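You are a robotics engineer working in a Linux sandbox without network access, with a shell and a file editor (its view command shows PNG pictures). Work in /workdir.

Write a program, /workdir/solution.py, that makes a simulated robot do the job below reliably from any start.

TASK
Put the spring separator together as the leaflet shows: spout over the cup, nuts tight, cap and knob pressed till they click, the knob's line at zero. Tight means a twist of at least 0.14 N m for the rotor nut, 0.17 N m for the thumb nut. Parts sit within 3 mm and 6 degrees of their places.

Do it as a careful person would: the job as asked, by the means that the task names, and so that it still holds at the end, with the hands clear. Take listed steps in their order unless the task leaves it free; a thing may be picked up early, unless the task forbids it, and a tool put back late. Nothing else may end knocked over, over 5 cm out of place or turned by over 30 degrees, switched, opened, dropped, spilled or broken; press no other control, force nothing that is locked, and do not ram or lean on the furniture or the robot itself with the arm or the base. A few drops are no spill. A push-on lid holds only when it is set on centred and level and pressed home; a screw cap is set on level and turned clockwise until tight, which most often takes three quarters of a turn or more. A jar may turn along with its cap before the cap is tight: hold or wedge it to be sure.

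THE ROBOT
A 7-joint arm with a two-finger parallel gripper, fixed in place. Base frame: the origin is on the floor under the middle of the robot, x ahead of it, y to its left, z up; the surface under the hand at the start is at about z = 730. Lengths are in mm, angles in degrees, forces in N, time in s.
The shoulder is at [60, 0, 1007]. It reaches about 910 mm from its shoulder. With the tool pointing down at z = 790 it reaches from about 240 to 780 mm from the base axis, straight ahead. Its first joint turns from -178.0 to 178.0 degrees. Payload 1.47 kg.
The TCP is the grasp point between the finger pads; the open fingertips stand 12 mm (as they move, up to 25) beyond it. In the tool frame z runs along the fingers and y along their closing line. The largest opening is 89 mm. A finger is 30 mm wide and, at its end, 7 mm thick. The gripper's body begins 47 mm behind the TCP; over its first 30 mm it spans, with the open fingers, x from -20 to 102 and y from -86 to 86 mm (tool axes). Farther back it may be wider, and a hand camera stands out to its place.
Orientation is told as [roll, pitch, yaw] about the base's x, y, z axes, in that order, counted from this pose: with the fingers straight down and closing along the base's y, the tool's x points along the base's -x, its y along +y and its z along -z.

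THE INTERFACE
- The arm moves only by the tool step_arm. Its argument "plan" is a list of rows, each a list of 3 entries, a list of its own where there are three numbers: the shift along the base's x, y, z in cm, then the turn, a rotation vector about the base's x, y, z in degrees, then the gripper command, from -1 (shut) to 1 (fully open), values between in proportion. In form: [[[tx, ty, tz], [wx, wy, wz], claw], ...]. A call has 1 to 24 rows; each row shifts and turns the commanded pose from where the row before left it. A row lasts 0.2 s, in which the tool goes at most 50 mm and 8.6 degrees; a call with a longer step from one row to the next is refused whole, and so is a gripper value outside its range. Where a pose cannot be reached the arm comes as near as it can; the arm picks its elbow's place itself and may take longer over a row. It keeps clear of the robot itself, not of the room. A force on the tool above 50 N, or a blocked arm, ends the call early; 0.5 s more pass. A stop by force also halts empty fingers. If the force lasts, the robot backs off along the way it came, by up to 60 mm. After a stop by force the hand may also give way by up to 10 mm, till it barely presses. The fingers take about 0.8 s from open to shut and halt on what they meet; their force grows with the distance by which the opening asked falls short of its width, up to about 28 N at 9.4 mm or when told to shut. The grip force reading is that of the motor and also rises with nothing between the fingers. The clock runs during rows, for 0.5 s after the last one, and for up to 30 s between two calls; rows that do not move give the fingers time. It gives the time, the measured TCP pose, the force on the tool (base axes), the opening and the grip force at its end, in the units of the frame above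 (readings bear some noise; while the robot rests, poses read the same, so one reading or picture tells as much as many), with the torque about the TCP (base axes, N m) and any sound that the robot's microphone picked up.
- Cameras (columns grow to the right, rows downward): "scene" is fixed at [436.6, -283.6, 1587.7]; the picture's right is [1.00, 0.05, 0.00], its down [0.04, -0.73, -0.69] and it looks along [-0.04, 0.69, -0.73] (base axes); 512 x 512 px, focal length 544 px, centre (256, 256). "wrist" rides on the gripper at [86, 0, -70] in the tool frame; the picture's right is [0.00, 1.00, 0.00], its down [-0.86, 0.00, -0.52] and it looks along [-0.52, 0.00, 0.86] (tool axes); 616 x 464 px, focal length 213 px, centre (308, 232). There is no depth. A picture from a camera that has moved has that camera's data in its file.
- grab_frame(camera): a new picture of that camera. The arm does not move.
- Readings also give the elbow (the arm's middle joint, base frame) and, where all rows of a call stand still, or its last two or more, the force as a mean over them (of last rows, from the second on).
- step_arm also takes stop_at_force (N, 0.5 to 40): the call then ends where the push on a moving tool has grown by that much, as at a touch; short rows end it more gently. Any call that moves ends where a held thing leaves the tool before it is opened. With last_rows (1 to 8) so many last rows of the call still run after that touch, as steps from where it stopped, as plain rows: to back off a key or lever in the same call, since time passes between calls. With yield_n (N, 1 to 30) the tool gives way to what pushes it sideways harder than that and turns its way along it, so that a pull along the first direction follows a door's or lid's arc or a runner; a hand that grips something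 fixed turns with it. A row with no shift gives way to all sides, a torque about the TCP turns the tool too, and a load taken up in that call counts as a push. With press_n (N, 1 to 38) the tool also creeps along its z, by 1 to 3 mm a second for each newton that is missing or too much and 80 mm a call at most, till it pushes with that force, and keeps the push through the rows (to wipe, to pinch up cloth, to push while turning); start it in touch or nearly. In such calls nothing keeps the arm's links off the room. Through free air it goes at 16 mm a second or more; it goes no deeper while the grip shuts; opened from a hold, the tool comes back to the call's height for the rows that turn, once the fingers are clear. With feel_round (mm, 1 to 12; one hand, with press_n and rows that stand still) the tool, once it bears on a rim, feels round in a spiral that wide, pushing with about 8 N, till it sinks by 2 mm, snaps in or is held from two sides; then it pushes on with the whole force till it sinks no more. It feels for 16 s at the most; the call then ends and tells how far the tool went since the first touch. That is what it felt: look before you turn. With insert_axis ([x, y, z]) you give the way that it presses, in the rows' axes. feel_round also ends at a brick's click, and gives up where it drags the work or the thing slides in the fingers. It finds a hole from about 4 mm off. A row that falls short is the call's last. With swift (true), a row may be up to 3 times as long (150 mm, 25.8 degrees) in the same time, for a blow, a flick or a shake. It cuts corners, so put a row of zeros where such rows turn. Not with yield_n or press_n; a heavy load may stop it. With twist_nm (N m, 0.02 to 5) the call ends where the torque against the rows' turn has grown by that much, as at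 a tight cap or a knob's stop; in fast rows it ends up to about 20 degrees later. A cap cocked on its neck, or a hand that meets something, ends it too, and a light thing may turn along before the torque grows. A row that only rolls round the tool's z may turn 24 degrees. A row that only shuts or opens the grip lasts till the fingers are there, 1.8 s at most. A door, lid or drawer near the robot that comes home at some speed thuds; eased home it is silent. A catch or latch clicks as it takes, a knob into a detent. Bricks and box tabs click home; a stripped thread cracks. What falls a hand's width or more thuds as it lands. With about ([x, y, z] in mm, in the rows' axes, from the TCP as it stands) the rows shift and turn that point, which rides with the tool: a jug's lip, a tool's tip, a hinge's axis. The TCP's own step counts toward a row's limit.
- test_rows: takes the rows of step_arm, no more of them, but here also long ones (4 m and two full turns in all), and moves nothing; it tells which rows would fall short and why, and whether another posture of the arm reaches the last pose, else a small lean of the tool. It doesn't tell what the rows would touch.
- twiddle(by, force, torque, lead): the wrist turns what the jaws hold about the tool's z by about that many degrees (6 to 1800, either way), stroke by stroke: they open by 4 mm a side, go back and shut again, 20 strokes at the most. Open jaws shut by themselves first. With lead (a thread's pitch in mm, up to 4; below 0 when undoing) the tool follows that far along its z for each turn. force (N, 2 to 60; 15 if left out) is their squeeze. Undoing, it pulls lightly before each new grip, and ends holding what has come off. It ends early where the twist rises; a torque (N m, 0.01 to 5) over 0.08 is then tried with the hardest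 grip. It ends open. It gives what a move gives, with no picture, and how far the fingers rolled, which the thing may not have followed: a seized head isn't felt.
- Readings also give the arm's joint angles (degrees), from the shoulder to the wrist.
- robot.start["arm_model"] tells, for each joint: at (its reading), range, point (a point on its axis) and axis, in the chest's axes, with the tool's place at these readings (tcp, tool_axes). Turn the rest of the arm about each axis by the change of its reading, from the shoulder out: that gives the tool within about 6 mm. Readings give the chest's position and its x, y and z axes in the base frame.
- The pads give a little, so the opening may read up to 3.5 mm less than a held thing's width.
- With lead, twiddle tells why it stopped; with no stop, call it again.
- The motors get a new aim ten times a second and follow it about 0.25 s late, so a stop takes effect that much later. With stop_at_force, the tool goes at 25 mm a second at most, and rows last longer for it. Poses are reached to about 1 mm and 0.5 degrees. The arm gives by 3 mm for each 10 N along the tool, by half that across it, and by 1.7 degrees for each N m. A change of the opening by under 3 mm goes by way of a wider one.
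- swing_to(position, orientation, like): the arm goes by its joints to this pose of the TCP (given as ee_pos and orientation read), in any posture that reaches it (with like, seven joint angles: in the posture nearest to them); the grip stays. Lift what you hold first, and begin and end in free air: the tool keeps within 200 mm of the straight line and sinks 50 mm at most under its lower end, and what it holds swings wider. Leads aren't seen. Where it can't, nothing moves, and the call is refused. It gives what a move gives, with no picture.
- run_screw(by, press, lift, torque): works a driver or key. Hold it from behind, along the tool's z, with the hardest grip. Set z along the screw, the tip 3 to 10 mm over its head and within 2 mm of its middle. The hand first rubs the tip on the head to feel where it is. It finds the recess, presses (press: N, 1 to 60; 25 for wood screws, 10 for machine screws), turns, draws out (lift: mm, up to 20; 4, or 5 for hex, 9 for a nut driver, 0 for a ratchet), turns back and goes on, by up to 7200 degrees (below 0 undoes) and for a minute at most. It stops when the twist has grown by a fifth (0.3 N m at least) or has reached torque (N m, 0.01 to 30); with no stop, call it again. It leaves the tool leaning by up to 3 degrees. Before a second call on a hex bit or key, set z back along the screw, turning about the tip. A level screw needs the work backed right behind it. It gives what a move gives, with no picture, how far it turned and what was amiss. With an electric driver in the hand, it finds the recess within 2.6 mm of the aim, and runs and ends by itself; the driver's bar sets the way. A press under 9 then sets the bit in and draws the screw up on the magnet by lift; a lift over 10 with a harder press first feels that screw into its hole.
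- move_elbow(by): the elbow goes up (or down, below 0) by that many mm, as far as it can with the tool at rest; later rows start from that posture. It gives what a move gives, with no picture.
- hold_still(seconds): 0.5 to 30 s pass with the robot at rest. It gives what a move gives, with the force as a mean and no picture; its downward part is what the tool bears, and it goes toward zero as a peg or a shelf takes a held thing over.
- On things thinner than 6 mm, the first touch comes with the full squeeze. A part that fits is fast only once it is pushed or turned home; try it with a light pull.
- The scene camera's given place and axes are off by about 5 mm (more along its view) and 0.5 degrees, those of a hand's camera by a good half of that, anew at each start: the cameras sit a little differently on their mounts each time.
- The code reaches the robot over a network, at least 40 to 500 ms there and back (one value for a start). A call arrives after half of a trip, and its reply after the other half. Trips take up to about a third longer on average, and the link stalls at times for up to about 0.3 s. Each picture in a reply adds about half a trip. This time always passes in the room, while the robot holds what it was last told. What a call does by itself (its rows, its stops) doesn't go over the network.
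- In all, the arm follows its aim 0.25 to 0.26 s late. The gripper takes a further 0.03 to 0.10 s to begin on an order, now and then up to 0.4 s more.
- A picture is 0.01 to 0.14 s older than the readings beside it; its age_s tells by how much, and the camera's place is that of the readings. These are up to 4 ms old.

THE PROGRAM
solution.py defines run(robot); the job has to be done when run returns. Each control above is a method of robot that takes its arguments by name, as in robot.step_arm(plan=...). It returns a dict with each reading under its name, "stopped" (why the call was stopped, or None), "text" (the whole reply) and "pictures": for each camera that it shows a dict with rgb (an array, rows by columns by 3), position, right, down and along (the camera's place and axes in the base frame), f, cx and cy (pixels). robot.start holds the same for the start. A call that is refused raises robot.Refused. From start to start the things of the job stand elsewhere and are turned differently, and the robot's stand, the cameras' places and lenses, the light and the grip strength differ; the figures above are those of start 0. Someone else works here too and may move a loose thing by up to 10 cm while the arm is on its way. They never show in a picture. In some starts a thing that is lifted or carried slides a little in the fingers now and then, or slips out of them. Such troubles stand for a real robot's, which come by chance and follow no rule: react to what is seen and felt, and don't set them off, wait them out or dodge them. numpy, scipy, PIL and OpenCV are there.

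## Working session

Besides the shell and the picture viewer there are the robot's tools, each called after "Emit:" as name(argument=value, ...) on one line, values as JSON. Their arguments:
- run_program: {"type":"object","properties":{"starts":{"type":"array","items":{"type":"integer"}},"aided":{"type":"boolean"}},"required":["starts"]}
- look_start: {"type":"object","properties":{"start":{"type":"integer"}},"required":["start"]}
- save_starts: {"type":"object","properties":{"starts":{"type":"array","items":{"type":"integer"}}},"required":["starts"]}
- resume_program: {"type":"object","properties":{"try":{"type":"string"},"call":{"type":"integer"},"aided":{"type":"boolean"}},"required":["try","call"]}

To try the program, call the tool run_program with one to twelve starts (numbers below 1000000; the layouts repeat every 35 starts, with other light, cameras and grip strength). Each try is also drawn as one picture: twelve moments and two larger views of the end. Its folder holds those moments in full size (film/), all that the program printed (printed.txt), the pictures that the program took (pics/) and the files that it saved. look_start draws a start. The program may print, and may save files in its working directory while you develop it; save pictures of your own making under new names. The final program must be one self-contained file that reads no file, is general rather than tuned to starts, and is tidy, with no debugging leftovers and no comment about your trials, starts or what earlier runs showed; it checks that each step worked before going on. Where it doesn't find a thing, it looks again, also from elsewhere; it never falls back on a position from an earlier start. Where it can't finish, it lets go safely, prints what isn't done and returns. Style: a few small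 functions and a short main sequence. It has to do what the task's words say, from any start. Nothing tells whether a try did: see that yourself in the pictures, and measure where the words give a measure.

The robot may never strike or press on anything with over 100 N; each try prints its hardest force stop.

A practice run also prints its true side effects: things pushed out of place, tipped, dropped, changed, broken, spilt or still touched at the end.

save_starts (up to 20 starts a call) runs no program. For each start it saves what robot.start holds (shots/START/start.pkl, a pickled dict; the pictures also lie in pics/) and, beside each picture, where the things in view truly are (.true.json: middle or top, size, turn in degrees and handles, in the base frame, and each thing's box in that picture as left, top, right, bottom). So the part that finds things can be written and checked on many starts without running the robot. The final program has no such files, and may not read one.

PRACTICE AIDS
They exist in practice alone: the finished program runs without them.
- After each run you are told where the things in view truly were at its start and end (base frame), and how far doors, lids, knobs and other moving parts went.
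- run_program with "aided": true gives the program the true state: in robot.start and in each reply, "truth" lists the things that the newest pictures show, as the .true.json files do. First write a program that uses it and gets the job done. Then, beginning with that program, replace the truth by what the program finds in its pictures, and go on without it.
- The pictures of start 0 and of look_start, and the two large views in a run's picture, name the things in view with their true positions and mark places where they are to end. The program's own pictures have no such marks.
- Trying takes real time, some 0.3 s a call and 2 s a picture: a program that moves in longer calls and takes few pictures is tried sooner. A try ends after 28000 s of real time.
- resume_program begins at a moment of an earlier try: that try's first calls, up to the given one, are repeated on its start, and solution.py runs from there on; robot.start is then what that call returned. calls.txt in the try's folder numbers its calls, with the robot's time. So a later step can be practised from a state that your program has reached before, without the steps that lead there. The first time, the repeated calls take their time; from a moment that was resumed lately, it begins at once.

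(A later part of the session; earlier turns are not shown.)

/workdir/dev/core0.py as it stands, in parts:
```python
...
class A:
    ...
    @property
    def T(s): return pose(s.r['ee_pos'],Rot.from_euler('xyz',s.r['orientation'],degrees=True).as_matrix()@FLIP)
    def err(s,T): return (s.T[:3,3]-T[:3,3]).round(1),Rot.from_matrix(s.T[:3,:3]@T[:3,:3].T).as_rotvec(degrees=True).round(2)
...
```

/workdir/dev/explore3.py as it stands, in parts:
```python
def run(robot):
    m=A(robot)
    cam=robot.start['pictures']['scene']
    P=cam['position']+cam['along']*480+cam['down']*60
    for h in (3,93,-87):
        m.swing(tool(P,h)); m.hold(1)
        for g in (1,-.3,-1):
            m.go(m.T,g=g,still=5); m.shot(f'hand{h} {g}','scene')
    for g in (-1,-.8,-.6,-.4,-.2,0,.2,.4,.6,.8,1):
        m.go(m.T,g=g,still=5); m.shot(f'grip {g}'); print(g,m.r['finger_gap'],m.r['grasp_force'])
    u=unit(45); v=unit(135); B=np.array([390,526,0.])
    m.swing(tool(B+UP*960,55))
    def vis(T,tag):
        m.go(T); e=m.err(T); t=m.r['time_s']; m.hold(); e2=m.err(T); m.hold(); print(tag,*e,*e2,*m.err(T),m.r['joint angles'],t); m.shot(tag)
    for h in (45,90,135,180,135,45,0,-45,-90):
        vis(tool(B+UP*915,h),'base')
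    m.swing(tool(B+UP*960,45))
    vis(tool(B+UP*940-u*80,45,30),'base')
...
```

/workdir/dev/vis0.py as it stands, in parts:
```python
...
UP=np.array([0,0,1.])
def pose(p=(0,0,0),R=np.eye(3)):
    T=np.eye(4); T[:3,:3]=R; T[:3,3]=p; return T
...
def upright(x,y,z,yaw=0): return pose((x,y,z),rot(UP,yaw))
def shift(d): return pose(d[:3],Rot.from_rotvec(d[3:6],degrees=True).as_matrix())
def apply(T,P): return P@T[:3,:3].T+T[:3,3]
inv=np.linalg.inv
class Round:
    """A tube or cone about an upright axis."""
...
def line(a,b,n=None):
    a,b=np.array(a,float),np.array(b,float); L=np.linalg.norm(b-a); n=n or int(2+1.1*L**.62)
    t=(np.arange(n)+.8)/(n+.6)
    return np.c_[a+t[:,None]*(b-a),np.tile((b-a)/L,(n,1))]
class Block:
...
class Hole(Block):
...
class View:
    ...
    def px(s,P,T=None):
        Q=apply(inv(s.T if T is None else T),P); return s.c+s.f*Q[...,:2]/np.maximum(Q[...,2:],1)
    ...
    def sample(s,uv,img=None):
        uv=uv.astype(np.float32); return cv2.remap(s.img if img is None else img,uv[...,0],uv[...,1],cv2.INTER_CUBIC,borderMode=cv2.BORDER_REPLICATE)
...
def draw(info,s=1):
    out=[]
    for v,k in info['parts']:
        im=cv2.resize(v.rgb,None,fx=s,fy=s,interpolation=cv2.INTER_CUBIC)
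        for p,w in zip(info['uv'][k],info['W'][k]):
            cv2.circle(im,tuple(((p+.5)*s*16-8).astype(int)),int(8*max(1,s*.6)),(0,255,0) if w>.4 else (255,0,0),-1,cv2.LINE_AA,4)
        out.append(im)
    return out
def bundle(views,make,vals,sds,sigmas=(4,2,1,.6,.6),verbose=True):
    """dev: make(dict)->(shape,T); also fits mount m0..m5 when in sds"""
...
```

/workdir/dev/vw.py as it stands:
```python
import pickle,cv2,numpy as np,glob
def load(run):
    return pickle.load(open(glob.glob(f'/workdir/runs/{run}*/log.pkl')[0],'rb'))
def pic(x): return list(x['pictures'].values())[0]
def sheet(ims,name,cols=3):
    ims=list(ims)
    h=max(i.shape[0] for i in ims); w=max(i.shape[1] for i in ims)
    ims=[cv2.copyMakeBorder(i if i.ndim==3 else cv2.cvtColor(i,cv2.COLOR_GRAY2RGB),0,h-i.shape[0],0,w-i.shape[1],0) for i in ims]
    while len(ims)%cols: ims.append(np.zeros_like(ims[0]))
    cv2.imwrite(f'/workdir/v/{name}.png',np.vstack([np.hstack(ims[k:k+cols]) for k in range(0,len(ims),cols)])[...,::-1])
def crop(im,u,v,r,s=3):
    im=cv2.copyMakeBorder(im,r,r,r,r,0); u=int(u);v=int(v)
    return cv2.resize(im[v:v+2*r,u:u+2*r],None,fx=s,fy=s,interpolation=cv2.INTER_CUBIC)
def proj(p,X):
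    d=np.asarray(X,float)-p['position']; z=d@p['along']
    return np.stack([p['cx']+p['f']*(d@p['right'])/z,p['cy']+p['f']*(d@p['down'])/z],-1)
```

View /workdir/v/a.png

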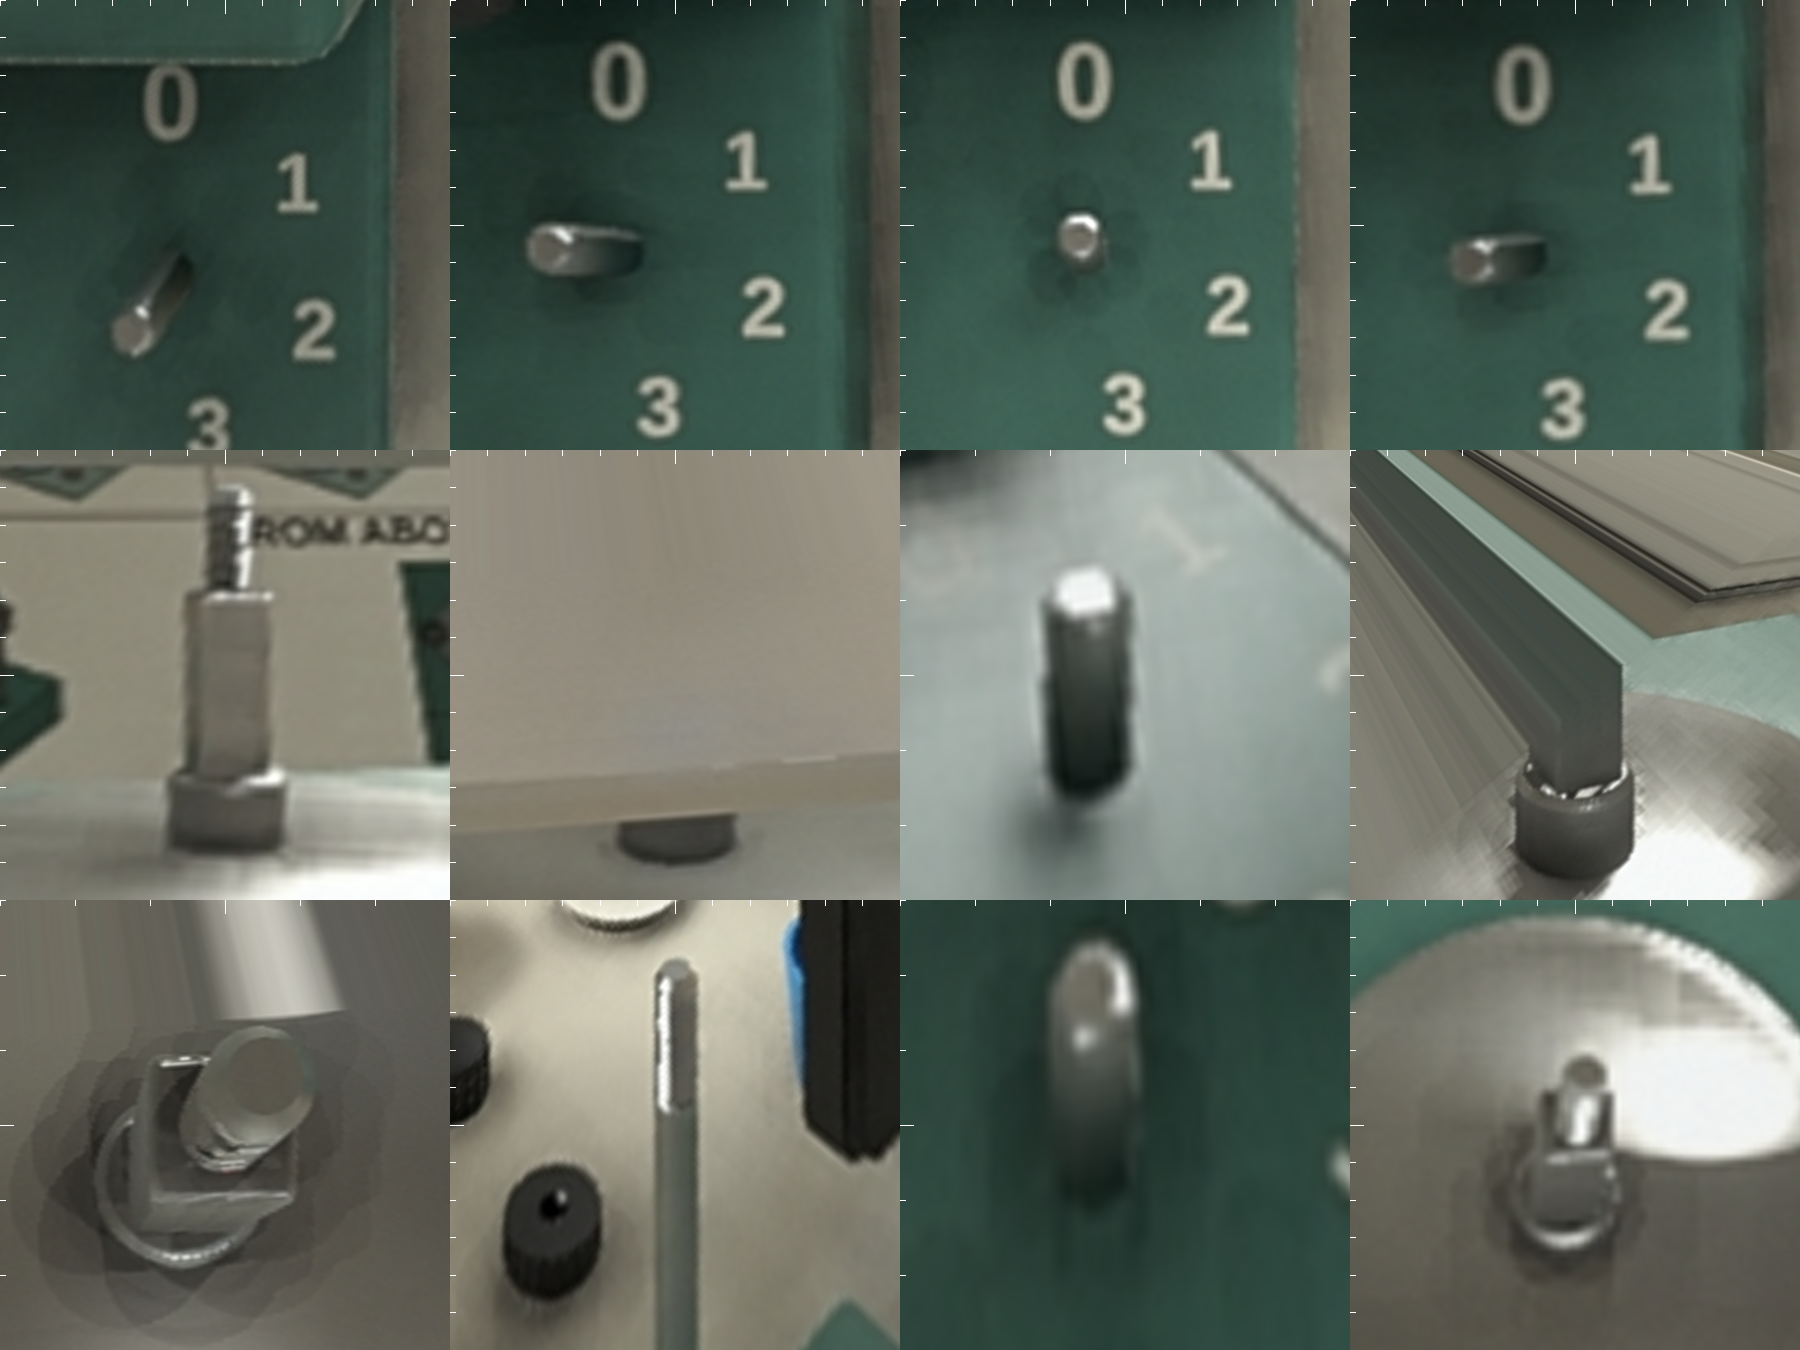

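```bash
cd /workdir/dev
cat > meas.py <<'E'
from vw import *; from vis0 import *
M0=shift([-2.76,1.24,1.8,-.07,-.53,.05])
def ticks(im,r,s):
    im=np.clip(im,0,255).astype(np.uint8)
    for k in range(-r,r,5):
        L=16 if k==0 else 9 if k%10==0 else 4
        im[:L,int((k+r)*s)]=(255,255,0); im[int((k+r)*s),:L]=(255,255,0)
    return im
def ortho(v,T,c,r,z,size=450):
    s=size/2/r; g=np.arange(size)/s-r; X,Y=np.meshgrid(g+c[0],c[1]-g)
    return ticks(v.sample(v.px(apply(T,np.dstack([X,Y,X*0+z])))),r,s)
def side(v,T,c,r,z,size=450,t=None):
    s=size/2/r; e=(inv(T)@v.T)[:3,3]-[*c,0]
    if t is None: t=np.cross(UP,e); t/=np.linalg.norm(t)
    g=np.arange(size)/s-r; X,Zz=np.meshgrid(g,z-g)
    return ticks(v.sample(v.px(apply(T,np.array([*c,0])+X[...,None]*t+Zz[...,None]*UP))),r,s)
E
cat > m3.py <<'E'
from meas import *
l=load('006'); l5=load('005')
def VV(a,b=()): return [View(pic(x),mount=np.eye(4)) for x in [l5[i] for i in a]+[l[i] for i in b]]
mv=dict(zip([f'm{i}' for i in range(6)],[-2.76,1.24,1.8,-.07,-.53,.05]))
out=[]
def go(name,V,sh,vals,x,y,a=0,sd=1.5,r=60,show=0):
    mk=lambda d:(sh(type('D',(),d)),upright(d['x'],d['y'],730,d['a']))
    print(name,end=' ')
    d,info=bundle(V,mk,dict(vals,x=x,y=y,a=a,**mv),dict({k:sd for k in vals},x=1,y=1,**({'a':1} if a else {})),(1.5,1,1,.6,.6))
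    v,k=info['parts'][show]; c=(info['uv'][k].max(0)+info['uv'][k].min(0))/2; s=225/r
    im=draw(dict(info,parts=[(v,k)]),s)[0]; out.append(crop(im,c[0]*s,c[1]*s,225,1))
go('nut',VV([21,22,20,23]),lambda d:[Round(d.z0,22,d.r,bore=d.b,n=40),Round(0,d.z0,d.r0,rims='',n=20)],dict(z0=4,r=11.3,b=3,r0=7.5),31,562,r=40)
go('tn',VV([50,51,49],[30,31]),lambda d:[Round(d.z0,16,d.r,bore=d.b,n=40),Round(0,d.z0,d.r0,rims='',n=20)],dict(z0=4,r=12,b=3,r0=7.5),487,368,r=40,show=1)
go('knob',VV([44,45,43],[30,31]),lambda d:[Round(0,d.h,d.r,n=40)],dict(h=16,r=12.3),529,318,r=40)
go('cap',VV([38,39,37,35,36],[30,31]),lambda d:[Round(d.z0,d.z1,d.r,n=50),Round(d.z1,24,d.r2,rims='t',n=30)],dict(z0=5,z1=8,r=28.3,r2=8),483,217,r=70,show=1)
go('cup',VV([32,33,31,14,15,16]),lambda d:[Round(0,40,d.r0,d.r1,bore=d.r0-2,bore1=d.b,n=50)],dict(r0=23,r1=26.5,b=24),393,306.4,sd=.7,r=90)
go('hopper',VV([41,42,40,36],[29,30]),lambda d:[Round(d.z2,52,d.r,bore=d.b,rims='t',n=50),Round(d.z1,d.z2,d.r1,d.r,rims='',n=40),Round(0,d.z0,d.r0,rims='',n=30),Round(d.z0,d.z0+3,d.r2,n=30)],dict(r=28,b=25.5,z2=38,z1=18,r1=17,z0=12,r0=13,r2=18),584.2,257,r=90,show=1)
go('liner',VV([24,25,23,26,27,20],[29,30,46]),lambda d:[Round(0,40,d.r,bore=d.b,n=80)],dict(r=50,b=48),92,677,sd=.5,r=110)
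def rotor(d):
    s=[Round(0,d.t,d.r,rims='t',n=60),Round(d.t,26,d.rh,rims='t',n=30),Hole((-d.q,d.q),(-d.q,d.q),(25,26),rims='t',n=5)]
    for a in (0,90,180,270): s+=[Block((d.a0,d.a1),(-d.w,d.w),(d.t,d.h),a,rims='t',n=5),Hole((d.b0,d.b1),(-d.v,d.v),(d.t,d.h),a,rims='t',n=5)]
    return s
go('rotor',VV([29,30,28,26,27,24,7,9],[29,30,31]),rotor,dict(t=3,r=44,rh=12,q=5.3,a0=18,a1=43,w=5,h=13,b0=21,b1=40,v=2.4),237,615,-148,r=90)
go('drum',VV([26,27,23],[46,47,48,49]),lambda d:[Round(0,88,d.r,bore=d.b,n=80)],dict(r=54,b=51),188+21.5*np.cos(np.radians(-38)),799+21.5*np.sin(np.radians(-38)),sd=.5,r=170,show=5)
Td=upright(188+21.5*np.cos(np.radians(-38)),799+21.5*np.sin(np.radians(-38)),730,-128)
W=lambda x:View(pic(x),mount=M0)
out+=[side(W(l[48]),Td,(0,-70),50,50,t=np.array([0,1.,0])),side(W(l5[25]),Td,(0,-70),50,50,t=np.array([0,1.,0])),ortho(W(l[47]),Td,(0,-70),50,60)]
Tl=upright(661,378,730,177)
out+=[ortho(W(l[50]),Tl,(0,0),85,8),ortho(W(l[52]),Tl,(0,0),85,8),pic(l[51])['rgb'][:450,80:530],side(W(l5[42]),upright(584.2,257,730),(0,0),35,25)]
sheet(out,'a',4)
E
time python3 m3.py
```

```text
nut z0=5.18(0.13) r=11.92(0.03) b=3.43(0.04) r0=7.50(1.50) x=31.18(0.03) y=561.78(0.04) rms 0.40 score 0.47
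tn z0=5.59(0.12) r=12.29(0.03) b=2.96(0.04) r0=7.50(1.50) x=486.13(0.04) y=368.62(0.03) rms 0.31 score 0.64
knob h=15.76(0.08) r=12.07(0.03) x=528.61(0.07) y=318.19(0.04) rms 0.33 score 0.63
cap z0=8.93(0.06) z1=8.94(0.06) r=28.64(0.03) r2=7.48(0.04) x=483.13(0.05) y=217.55(0.03) rms 0.30 score 0.52
cup r0=22.61(0.05) r1=27.42(0.03) b=24.77(0.03) x=392.93(0.03) y=306.66(0.02) rms 0.37 score 0.54
hopper r=27.98(0.03) b=25.13(0.04) z2=38.55(0.23) z1=17.80(1.32) r1=16.95(0.71) z0=13.82(0.15) r0=13.63(0.24) r2=19.24(0.10) x=584.16(0.04) y=257.37(0.03) rms 0.35 score 0.60
liner r=50.28(0.02) b=48.12(0.02) x=91.56(0.02) y=677.33(0.02) rms 0.37 score 0.40
rotor t=4.52(0.06) r=44.05(0.02) rh=12.50(0.03) q=4.91(0.04) a0=18.34(0.05) a1=42.55(0.05) w=5.05(0.03) h=13.61(0.03) b0=21.33(0.04) b1=39.57(0.04) v=2.11(0.03) x=237.27(0.02) y=615.27(0.02) a=-147.82(0.04) rms 0.32 score 0.60
drum r=54.95(0.03) b=51.69(0.03) x=204.90(0.03) y=785.61(0.03) rms 0.37 score 0.39
real	0m2.596s
user	0m2.622s
sys	0m0.173s
```

View /workdir/v/a.png

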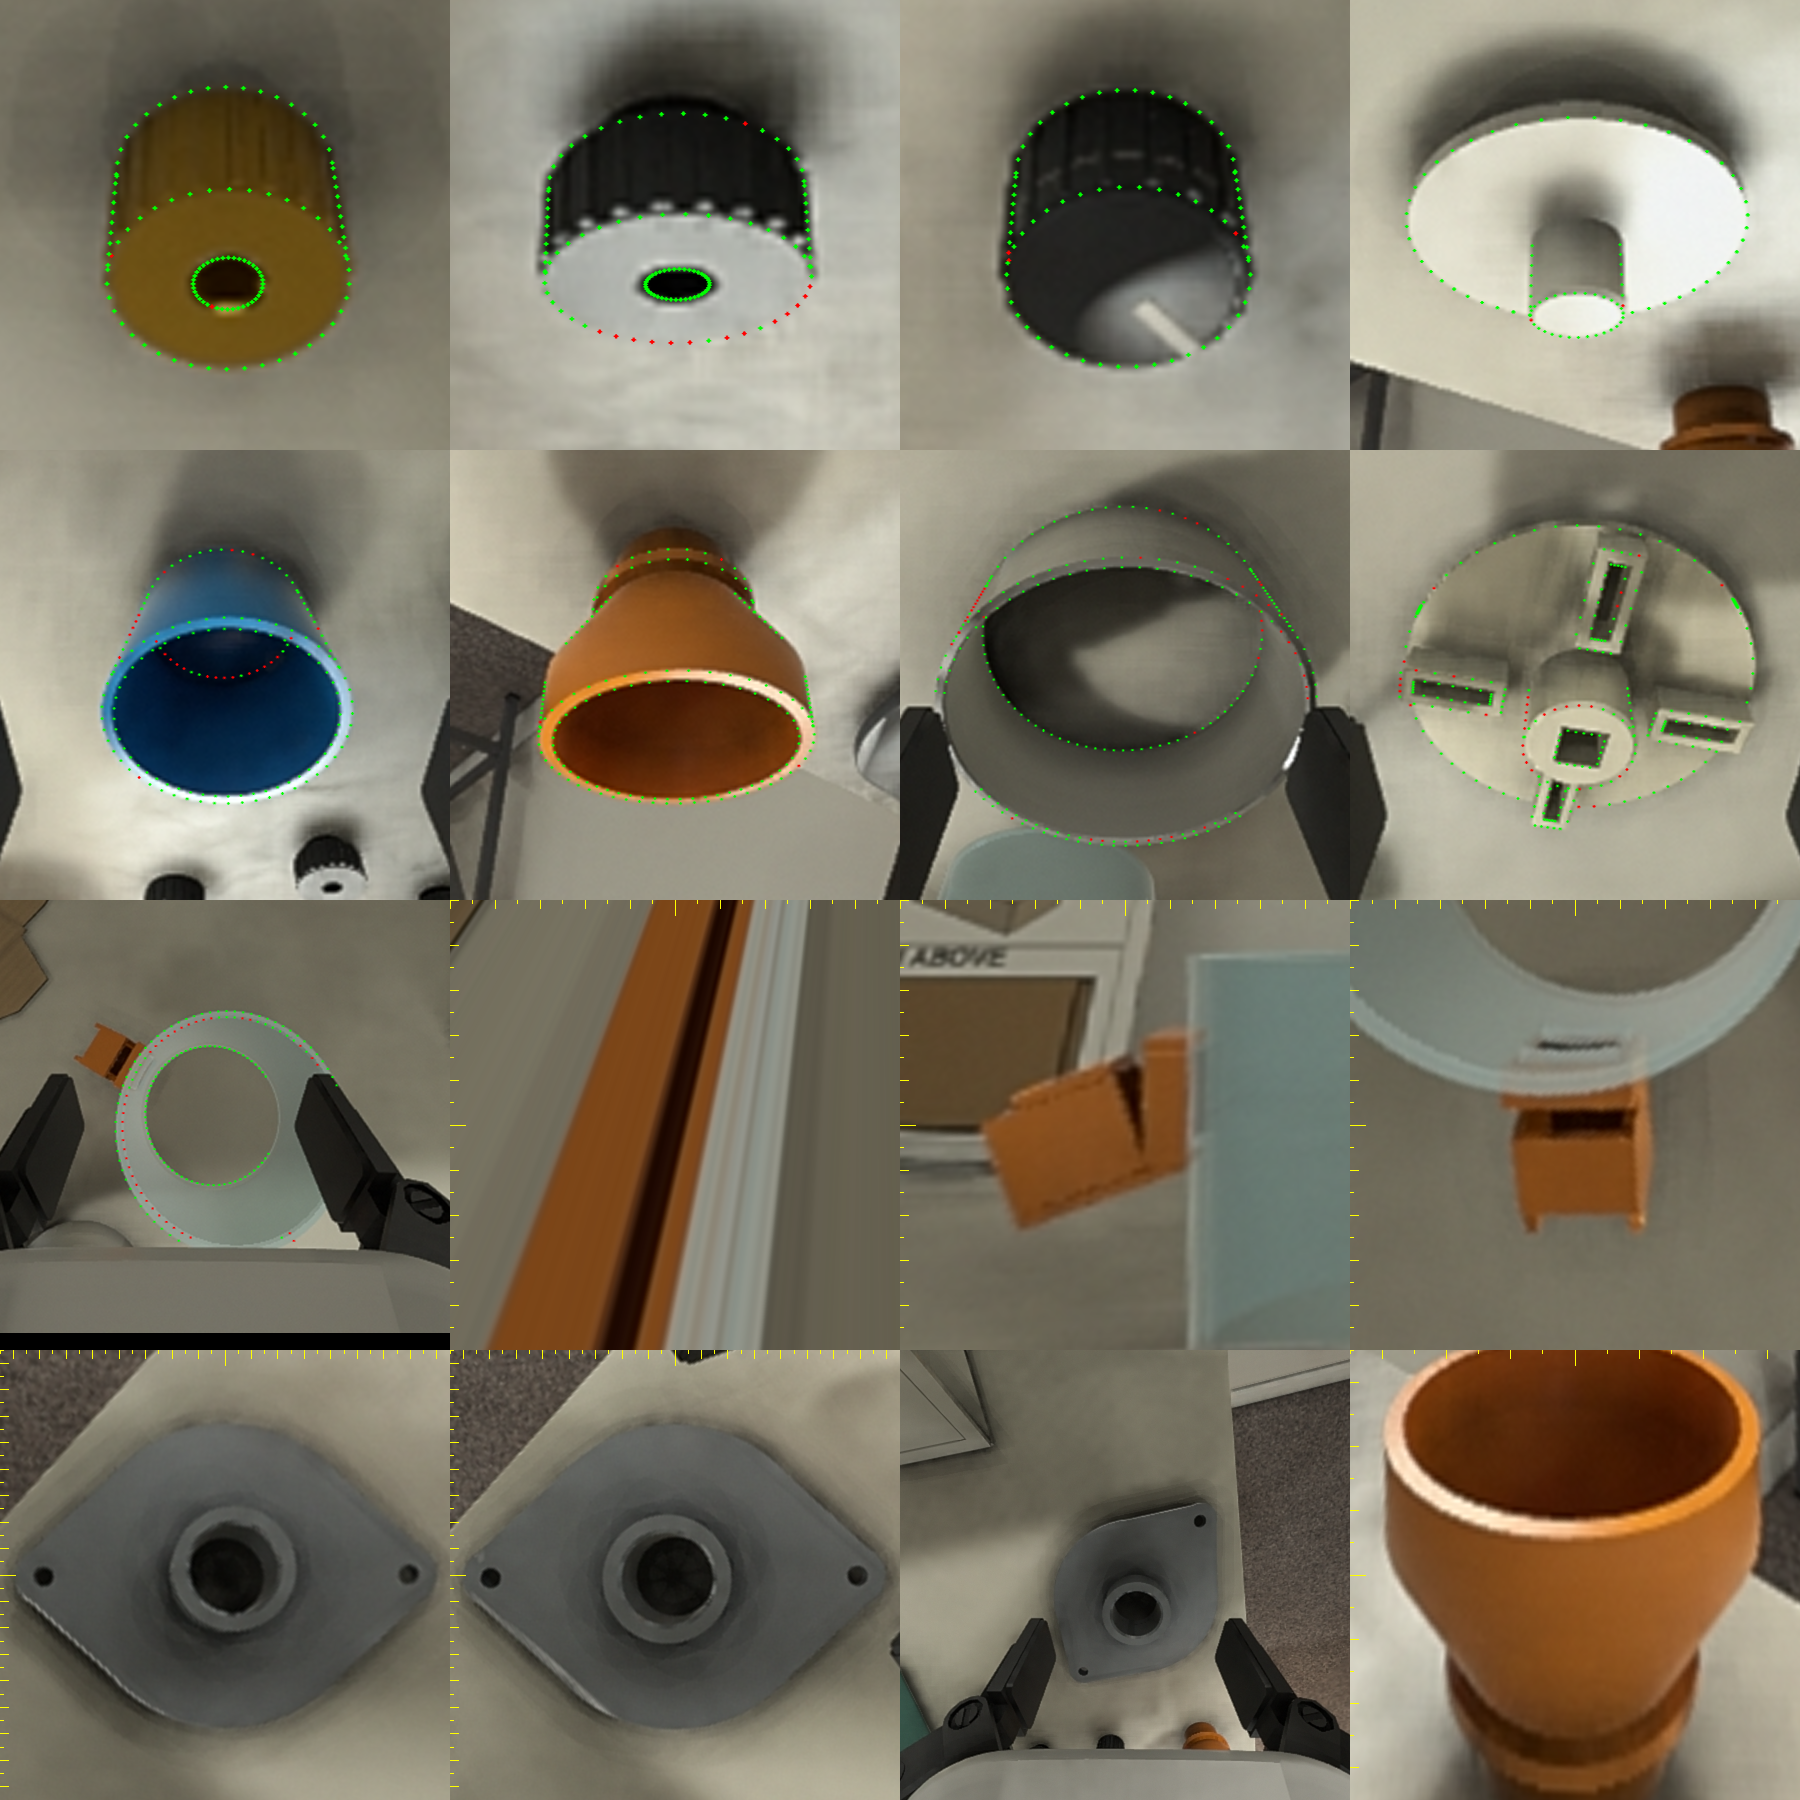

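```bash
cd /workdir/dev; cat > m4.py <<'E'
from meas import *
l=load('006'); l5=load('005')
FLIP=np.diag([-1.,1,-1])
def TT(s): return pose(s['ee_pos'],Rot.from_euler('xyz',s['orientation'],degrees=True).as_matrix()@FLIP)
rel=[inv(TT(x['state']))@View(pic(x)).given for x in l[19:]]
for i in range(35):
    s=pickle.load(open(f'../shots/{i}/start.pkl','rb')); rel.append(inv(TT(s))@View(s['pictures']['wrist']).given)
rel=np.array(rel); print(rel.mean(0).round(4)); print(rel.std(0).round(4))
NOM=pose(rel.mean(0)[:3,3],Rot.from_matrix(rel[:,:3,:3]).mean().as_matrix())
mv=dict(zip([f'm{i}' for i in range(6)],[-2.76,1.24,1.8,-.07,-.53,.05]))
out=[]
for x in l[9:20]:
    g=x['state']['finger_gap']; v=View(pic(x)); v.given=NOM; v.free[:394]=1
    def mk(d): return [Block((-d['w'],d['w']),(d['y']+d['h'],d['y']+d['h']+d['t']),(d['z']-30,d['z']),n=10,rims='tv'),Block((-d['w'],d['w']),(d['y']-d['h']-d['t'],d['y']-d['h']),(d['z']-30,d['z']),n=10,rims='tv')],np.eye(4)
    print(g,end=' ')
    d,info=bundle([v],mk,dict(w=15,y=0,h=g/2,t=6,z=np.interp(g,[0,45,89],[25,22.5,12]),**mv),dict(y=1,h=1,z=2,t=1,w=.3),(2,1.5,1,.6))
    if round(g) in (8,45,89): out.append(draw(info,2)[0][450:900,400:850])
def VV(a,b=()): return [View(pic(x)) for x in [l5[i] for i in a]+[l[i] for i in b]]
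def go(name,V,sh,vals,x,y,a=0,sd=1.5,r=60,show=0):
    mk=lambda d:(sh(type('D',(),d)),upright(d['x'],d['y'],730,d['a']))
    print(name,end=' ')
    d,info=bundle(V,mk,dict(vals,x=x,y=y,a=a,**mv),dict({k:sd for k in vals},x=1,y=1,**({'a':1} if a else {})),(2,1.5,1,1,.6,.6))
    v,k=info['parts'][show]; c=(info['uv'][k].max(0)+info['uv'][k].min(0))/2; s=225/r
    im=draw(dict(info,parts=[(v,k)]),s)[0]; out.append(crop(im,c[0]*s,c[1]*s,225,1))
class Plate:
    def __init__(s,z,r,e): s.z,s.r,s.e=z,r,e
    def inside(s,P): return np.zeros(P.shape[:-1],bool)
    def edges(s,eye):
        b=np.arccos((s.r-s.e)/68); o=[]
        for sx in (1,-1):
            for sy in (1,-1):
                n=np.array([sx*np.cos(b),sy*np.sin(b),0]); o.append(line(n*s.r+UP*s.z,n*s.e+[sx*68,0,s.z],8))
                a=np.linspace(b+.05,1.52,6); d=np.c_[sx*np.cos(a),sy*np.sin(a),0*a]; o.append(np.c_[d*s.r+UP*s.z,np.cross(UP,d)])
                a=np.linspace(.1,b-.1,3); d=np.c_[sx*np.cos(a),sy*np.sin(a),0*a]; o.append(np.c_[d*s.e+[sx*68,0,s.z],np.cross(UP,d)])
        return o
go('lid',VV([46,47,1,2,3],[50,51,52,29,30]),lambda d:[Plate(d.z,d.r,d.e),Round(d.z,29,d.rn,bore=d.b,rims='t',n=40)]+[Round(d.zh-1,d.zh,d.rh,at=(s*d.xh,0),rims='t',n=14) for s in (1,-1)],dict(z=11,zh=11,r=56,e=10,rn=21,b=15,rh=3.5,xh=68),661,378,177,r=110,show=6)
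go('pad',VV([34,35,36,37,7],[41]),lambda d:[Block((-d.w,d.w),(k*d.p-d.t,k*d.p+d.t),(8,d.h),rims='tv',n=5) for k in (-1.5,-.5,.5,1.5)]+[Block((-d.a0,d.a0),(-d.b,d.b),(0,d.c),rims='t',n=10)],dict(w=9,t=2,p=32,h=33,a0=15,b=64,c=12),359.5,199,50,r=120,show=1)
out.append(crop(pic(l5[35])['rgb'],350,170,56,4)); out.append(crop(pic(l5[36])['rgb'],300,160,56,4))
out.append(side(View(pic(l5[48]),mount=M0),upright(661,378,730,177),(0,0),70,20))
sheet(out,'a',4)
E
time python3 m4.py
```

```text
[[-1.00000e-04 -8.55800e-01 -5.17200e-01  8.63678e+01]
 [ 1.00000e+00 -1.00000e-04  0.00000e+00 -8.10000e-03]
 [-1.00000e-04 -5.17200e-01  8.55800e-01 -6.99289e+01]
 [ 0.00000e+00  0.00000e+00  0.00000e+00  1.00000e+00]]
[[0.0009 0.0004 0.0007 0.3197]
 [0.     0.001  0.0008 0.3394]
 [0.0009 0.0007 0.0004 0.1381]
 [0.     0.     0.     0.    ]]
0.0 y=0.19(0.06) h=-0.71(0.09) z=23.05(0.41) t=6.71(0.12) w=14.95(0.29) rms 0.30 score 0.53
8.0 y=0.07(0.04) h=4.19(0.05) z=23.88(0.40) t=6.80(0.10) w=14.93(0.28) rms 0.29 score 0.63
17.9 y=0.05(0.04) h=9.08(0.05) z=24.08(0.36) t=7.04(0.10) w=14.91(0.25) rms 0.28 score 0.62
27.1 y=0.07(0.04) h=13.57(0.05) z=23.78(0.31) t=7.11(0.10) w=14.93(0.22) rms 0.28 score 0.66
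36.0 y=0.10(0.04) h=18.10(0.05) z=23.32(0.27) t=7.18(0.10) w=14.84(0.19) rms 0.24 score 0.66
45.0 y=0.10(0.04) h=22.63(0.05) z=22.41(0.24) t=7.23(0.10) w=14.84(0.16) rms 0.25 score 0.69
52.7 y=0.07(0.04) h=26.65(0.05) z=21.28(0.21) t=7.32(0.10) w=14.81(0.14) rms 0.19 score 0.73
61.9 y=0.07(0.04) h=31.14(0.06) z=19.51(0.19) t=7.47(0.11) w=14.80(0.13) rms 0.21 score 0.70
70.8 y=0.08(0.04) h=35.67(0.06) z=17.48(0.17) t=7.54(0.11) w=14.82(0.12) rms 0.23 score 0.65
80.2 y=0.08(0.04) h=40.12(0.06) z=14.56(0.15) t=7.65(0.11) w=14.80(0.10) rms 0.21 score 0.61
88.8 y=0.08(0.04) h=44.62(0.06) z=11.23(0.13) t=7.74(0.11) w=14.77(0.10) rms 0.23 score 0.65
lid z=10.37(0.07) zh=10.98(0.09) r=56.75(0.05) e=10.56(0.06) rn=21.10(0.03) b=14.76(0.04) rh=3.20(0.04) xh=67.96(0.06) x=661.10(0.03) y=378.50(0.02) a=177.41(0.04) rms 0.34 score 0.51
pad w=8.43(0.03) t=1.92(0.03) p=31.94(0.02) h=32.67(0.04) a0=15.66(0.06) b=61.80(0.05) c=11.58(0.08) x=359.53(0.03) y=198.90(0.03) a=49.84(0.04) rms 0.35 score 0.54
real	0m1.846s
user	0m1.853s
sys	0m0.123s
```

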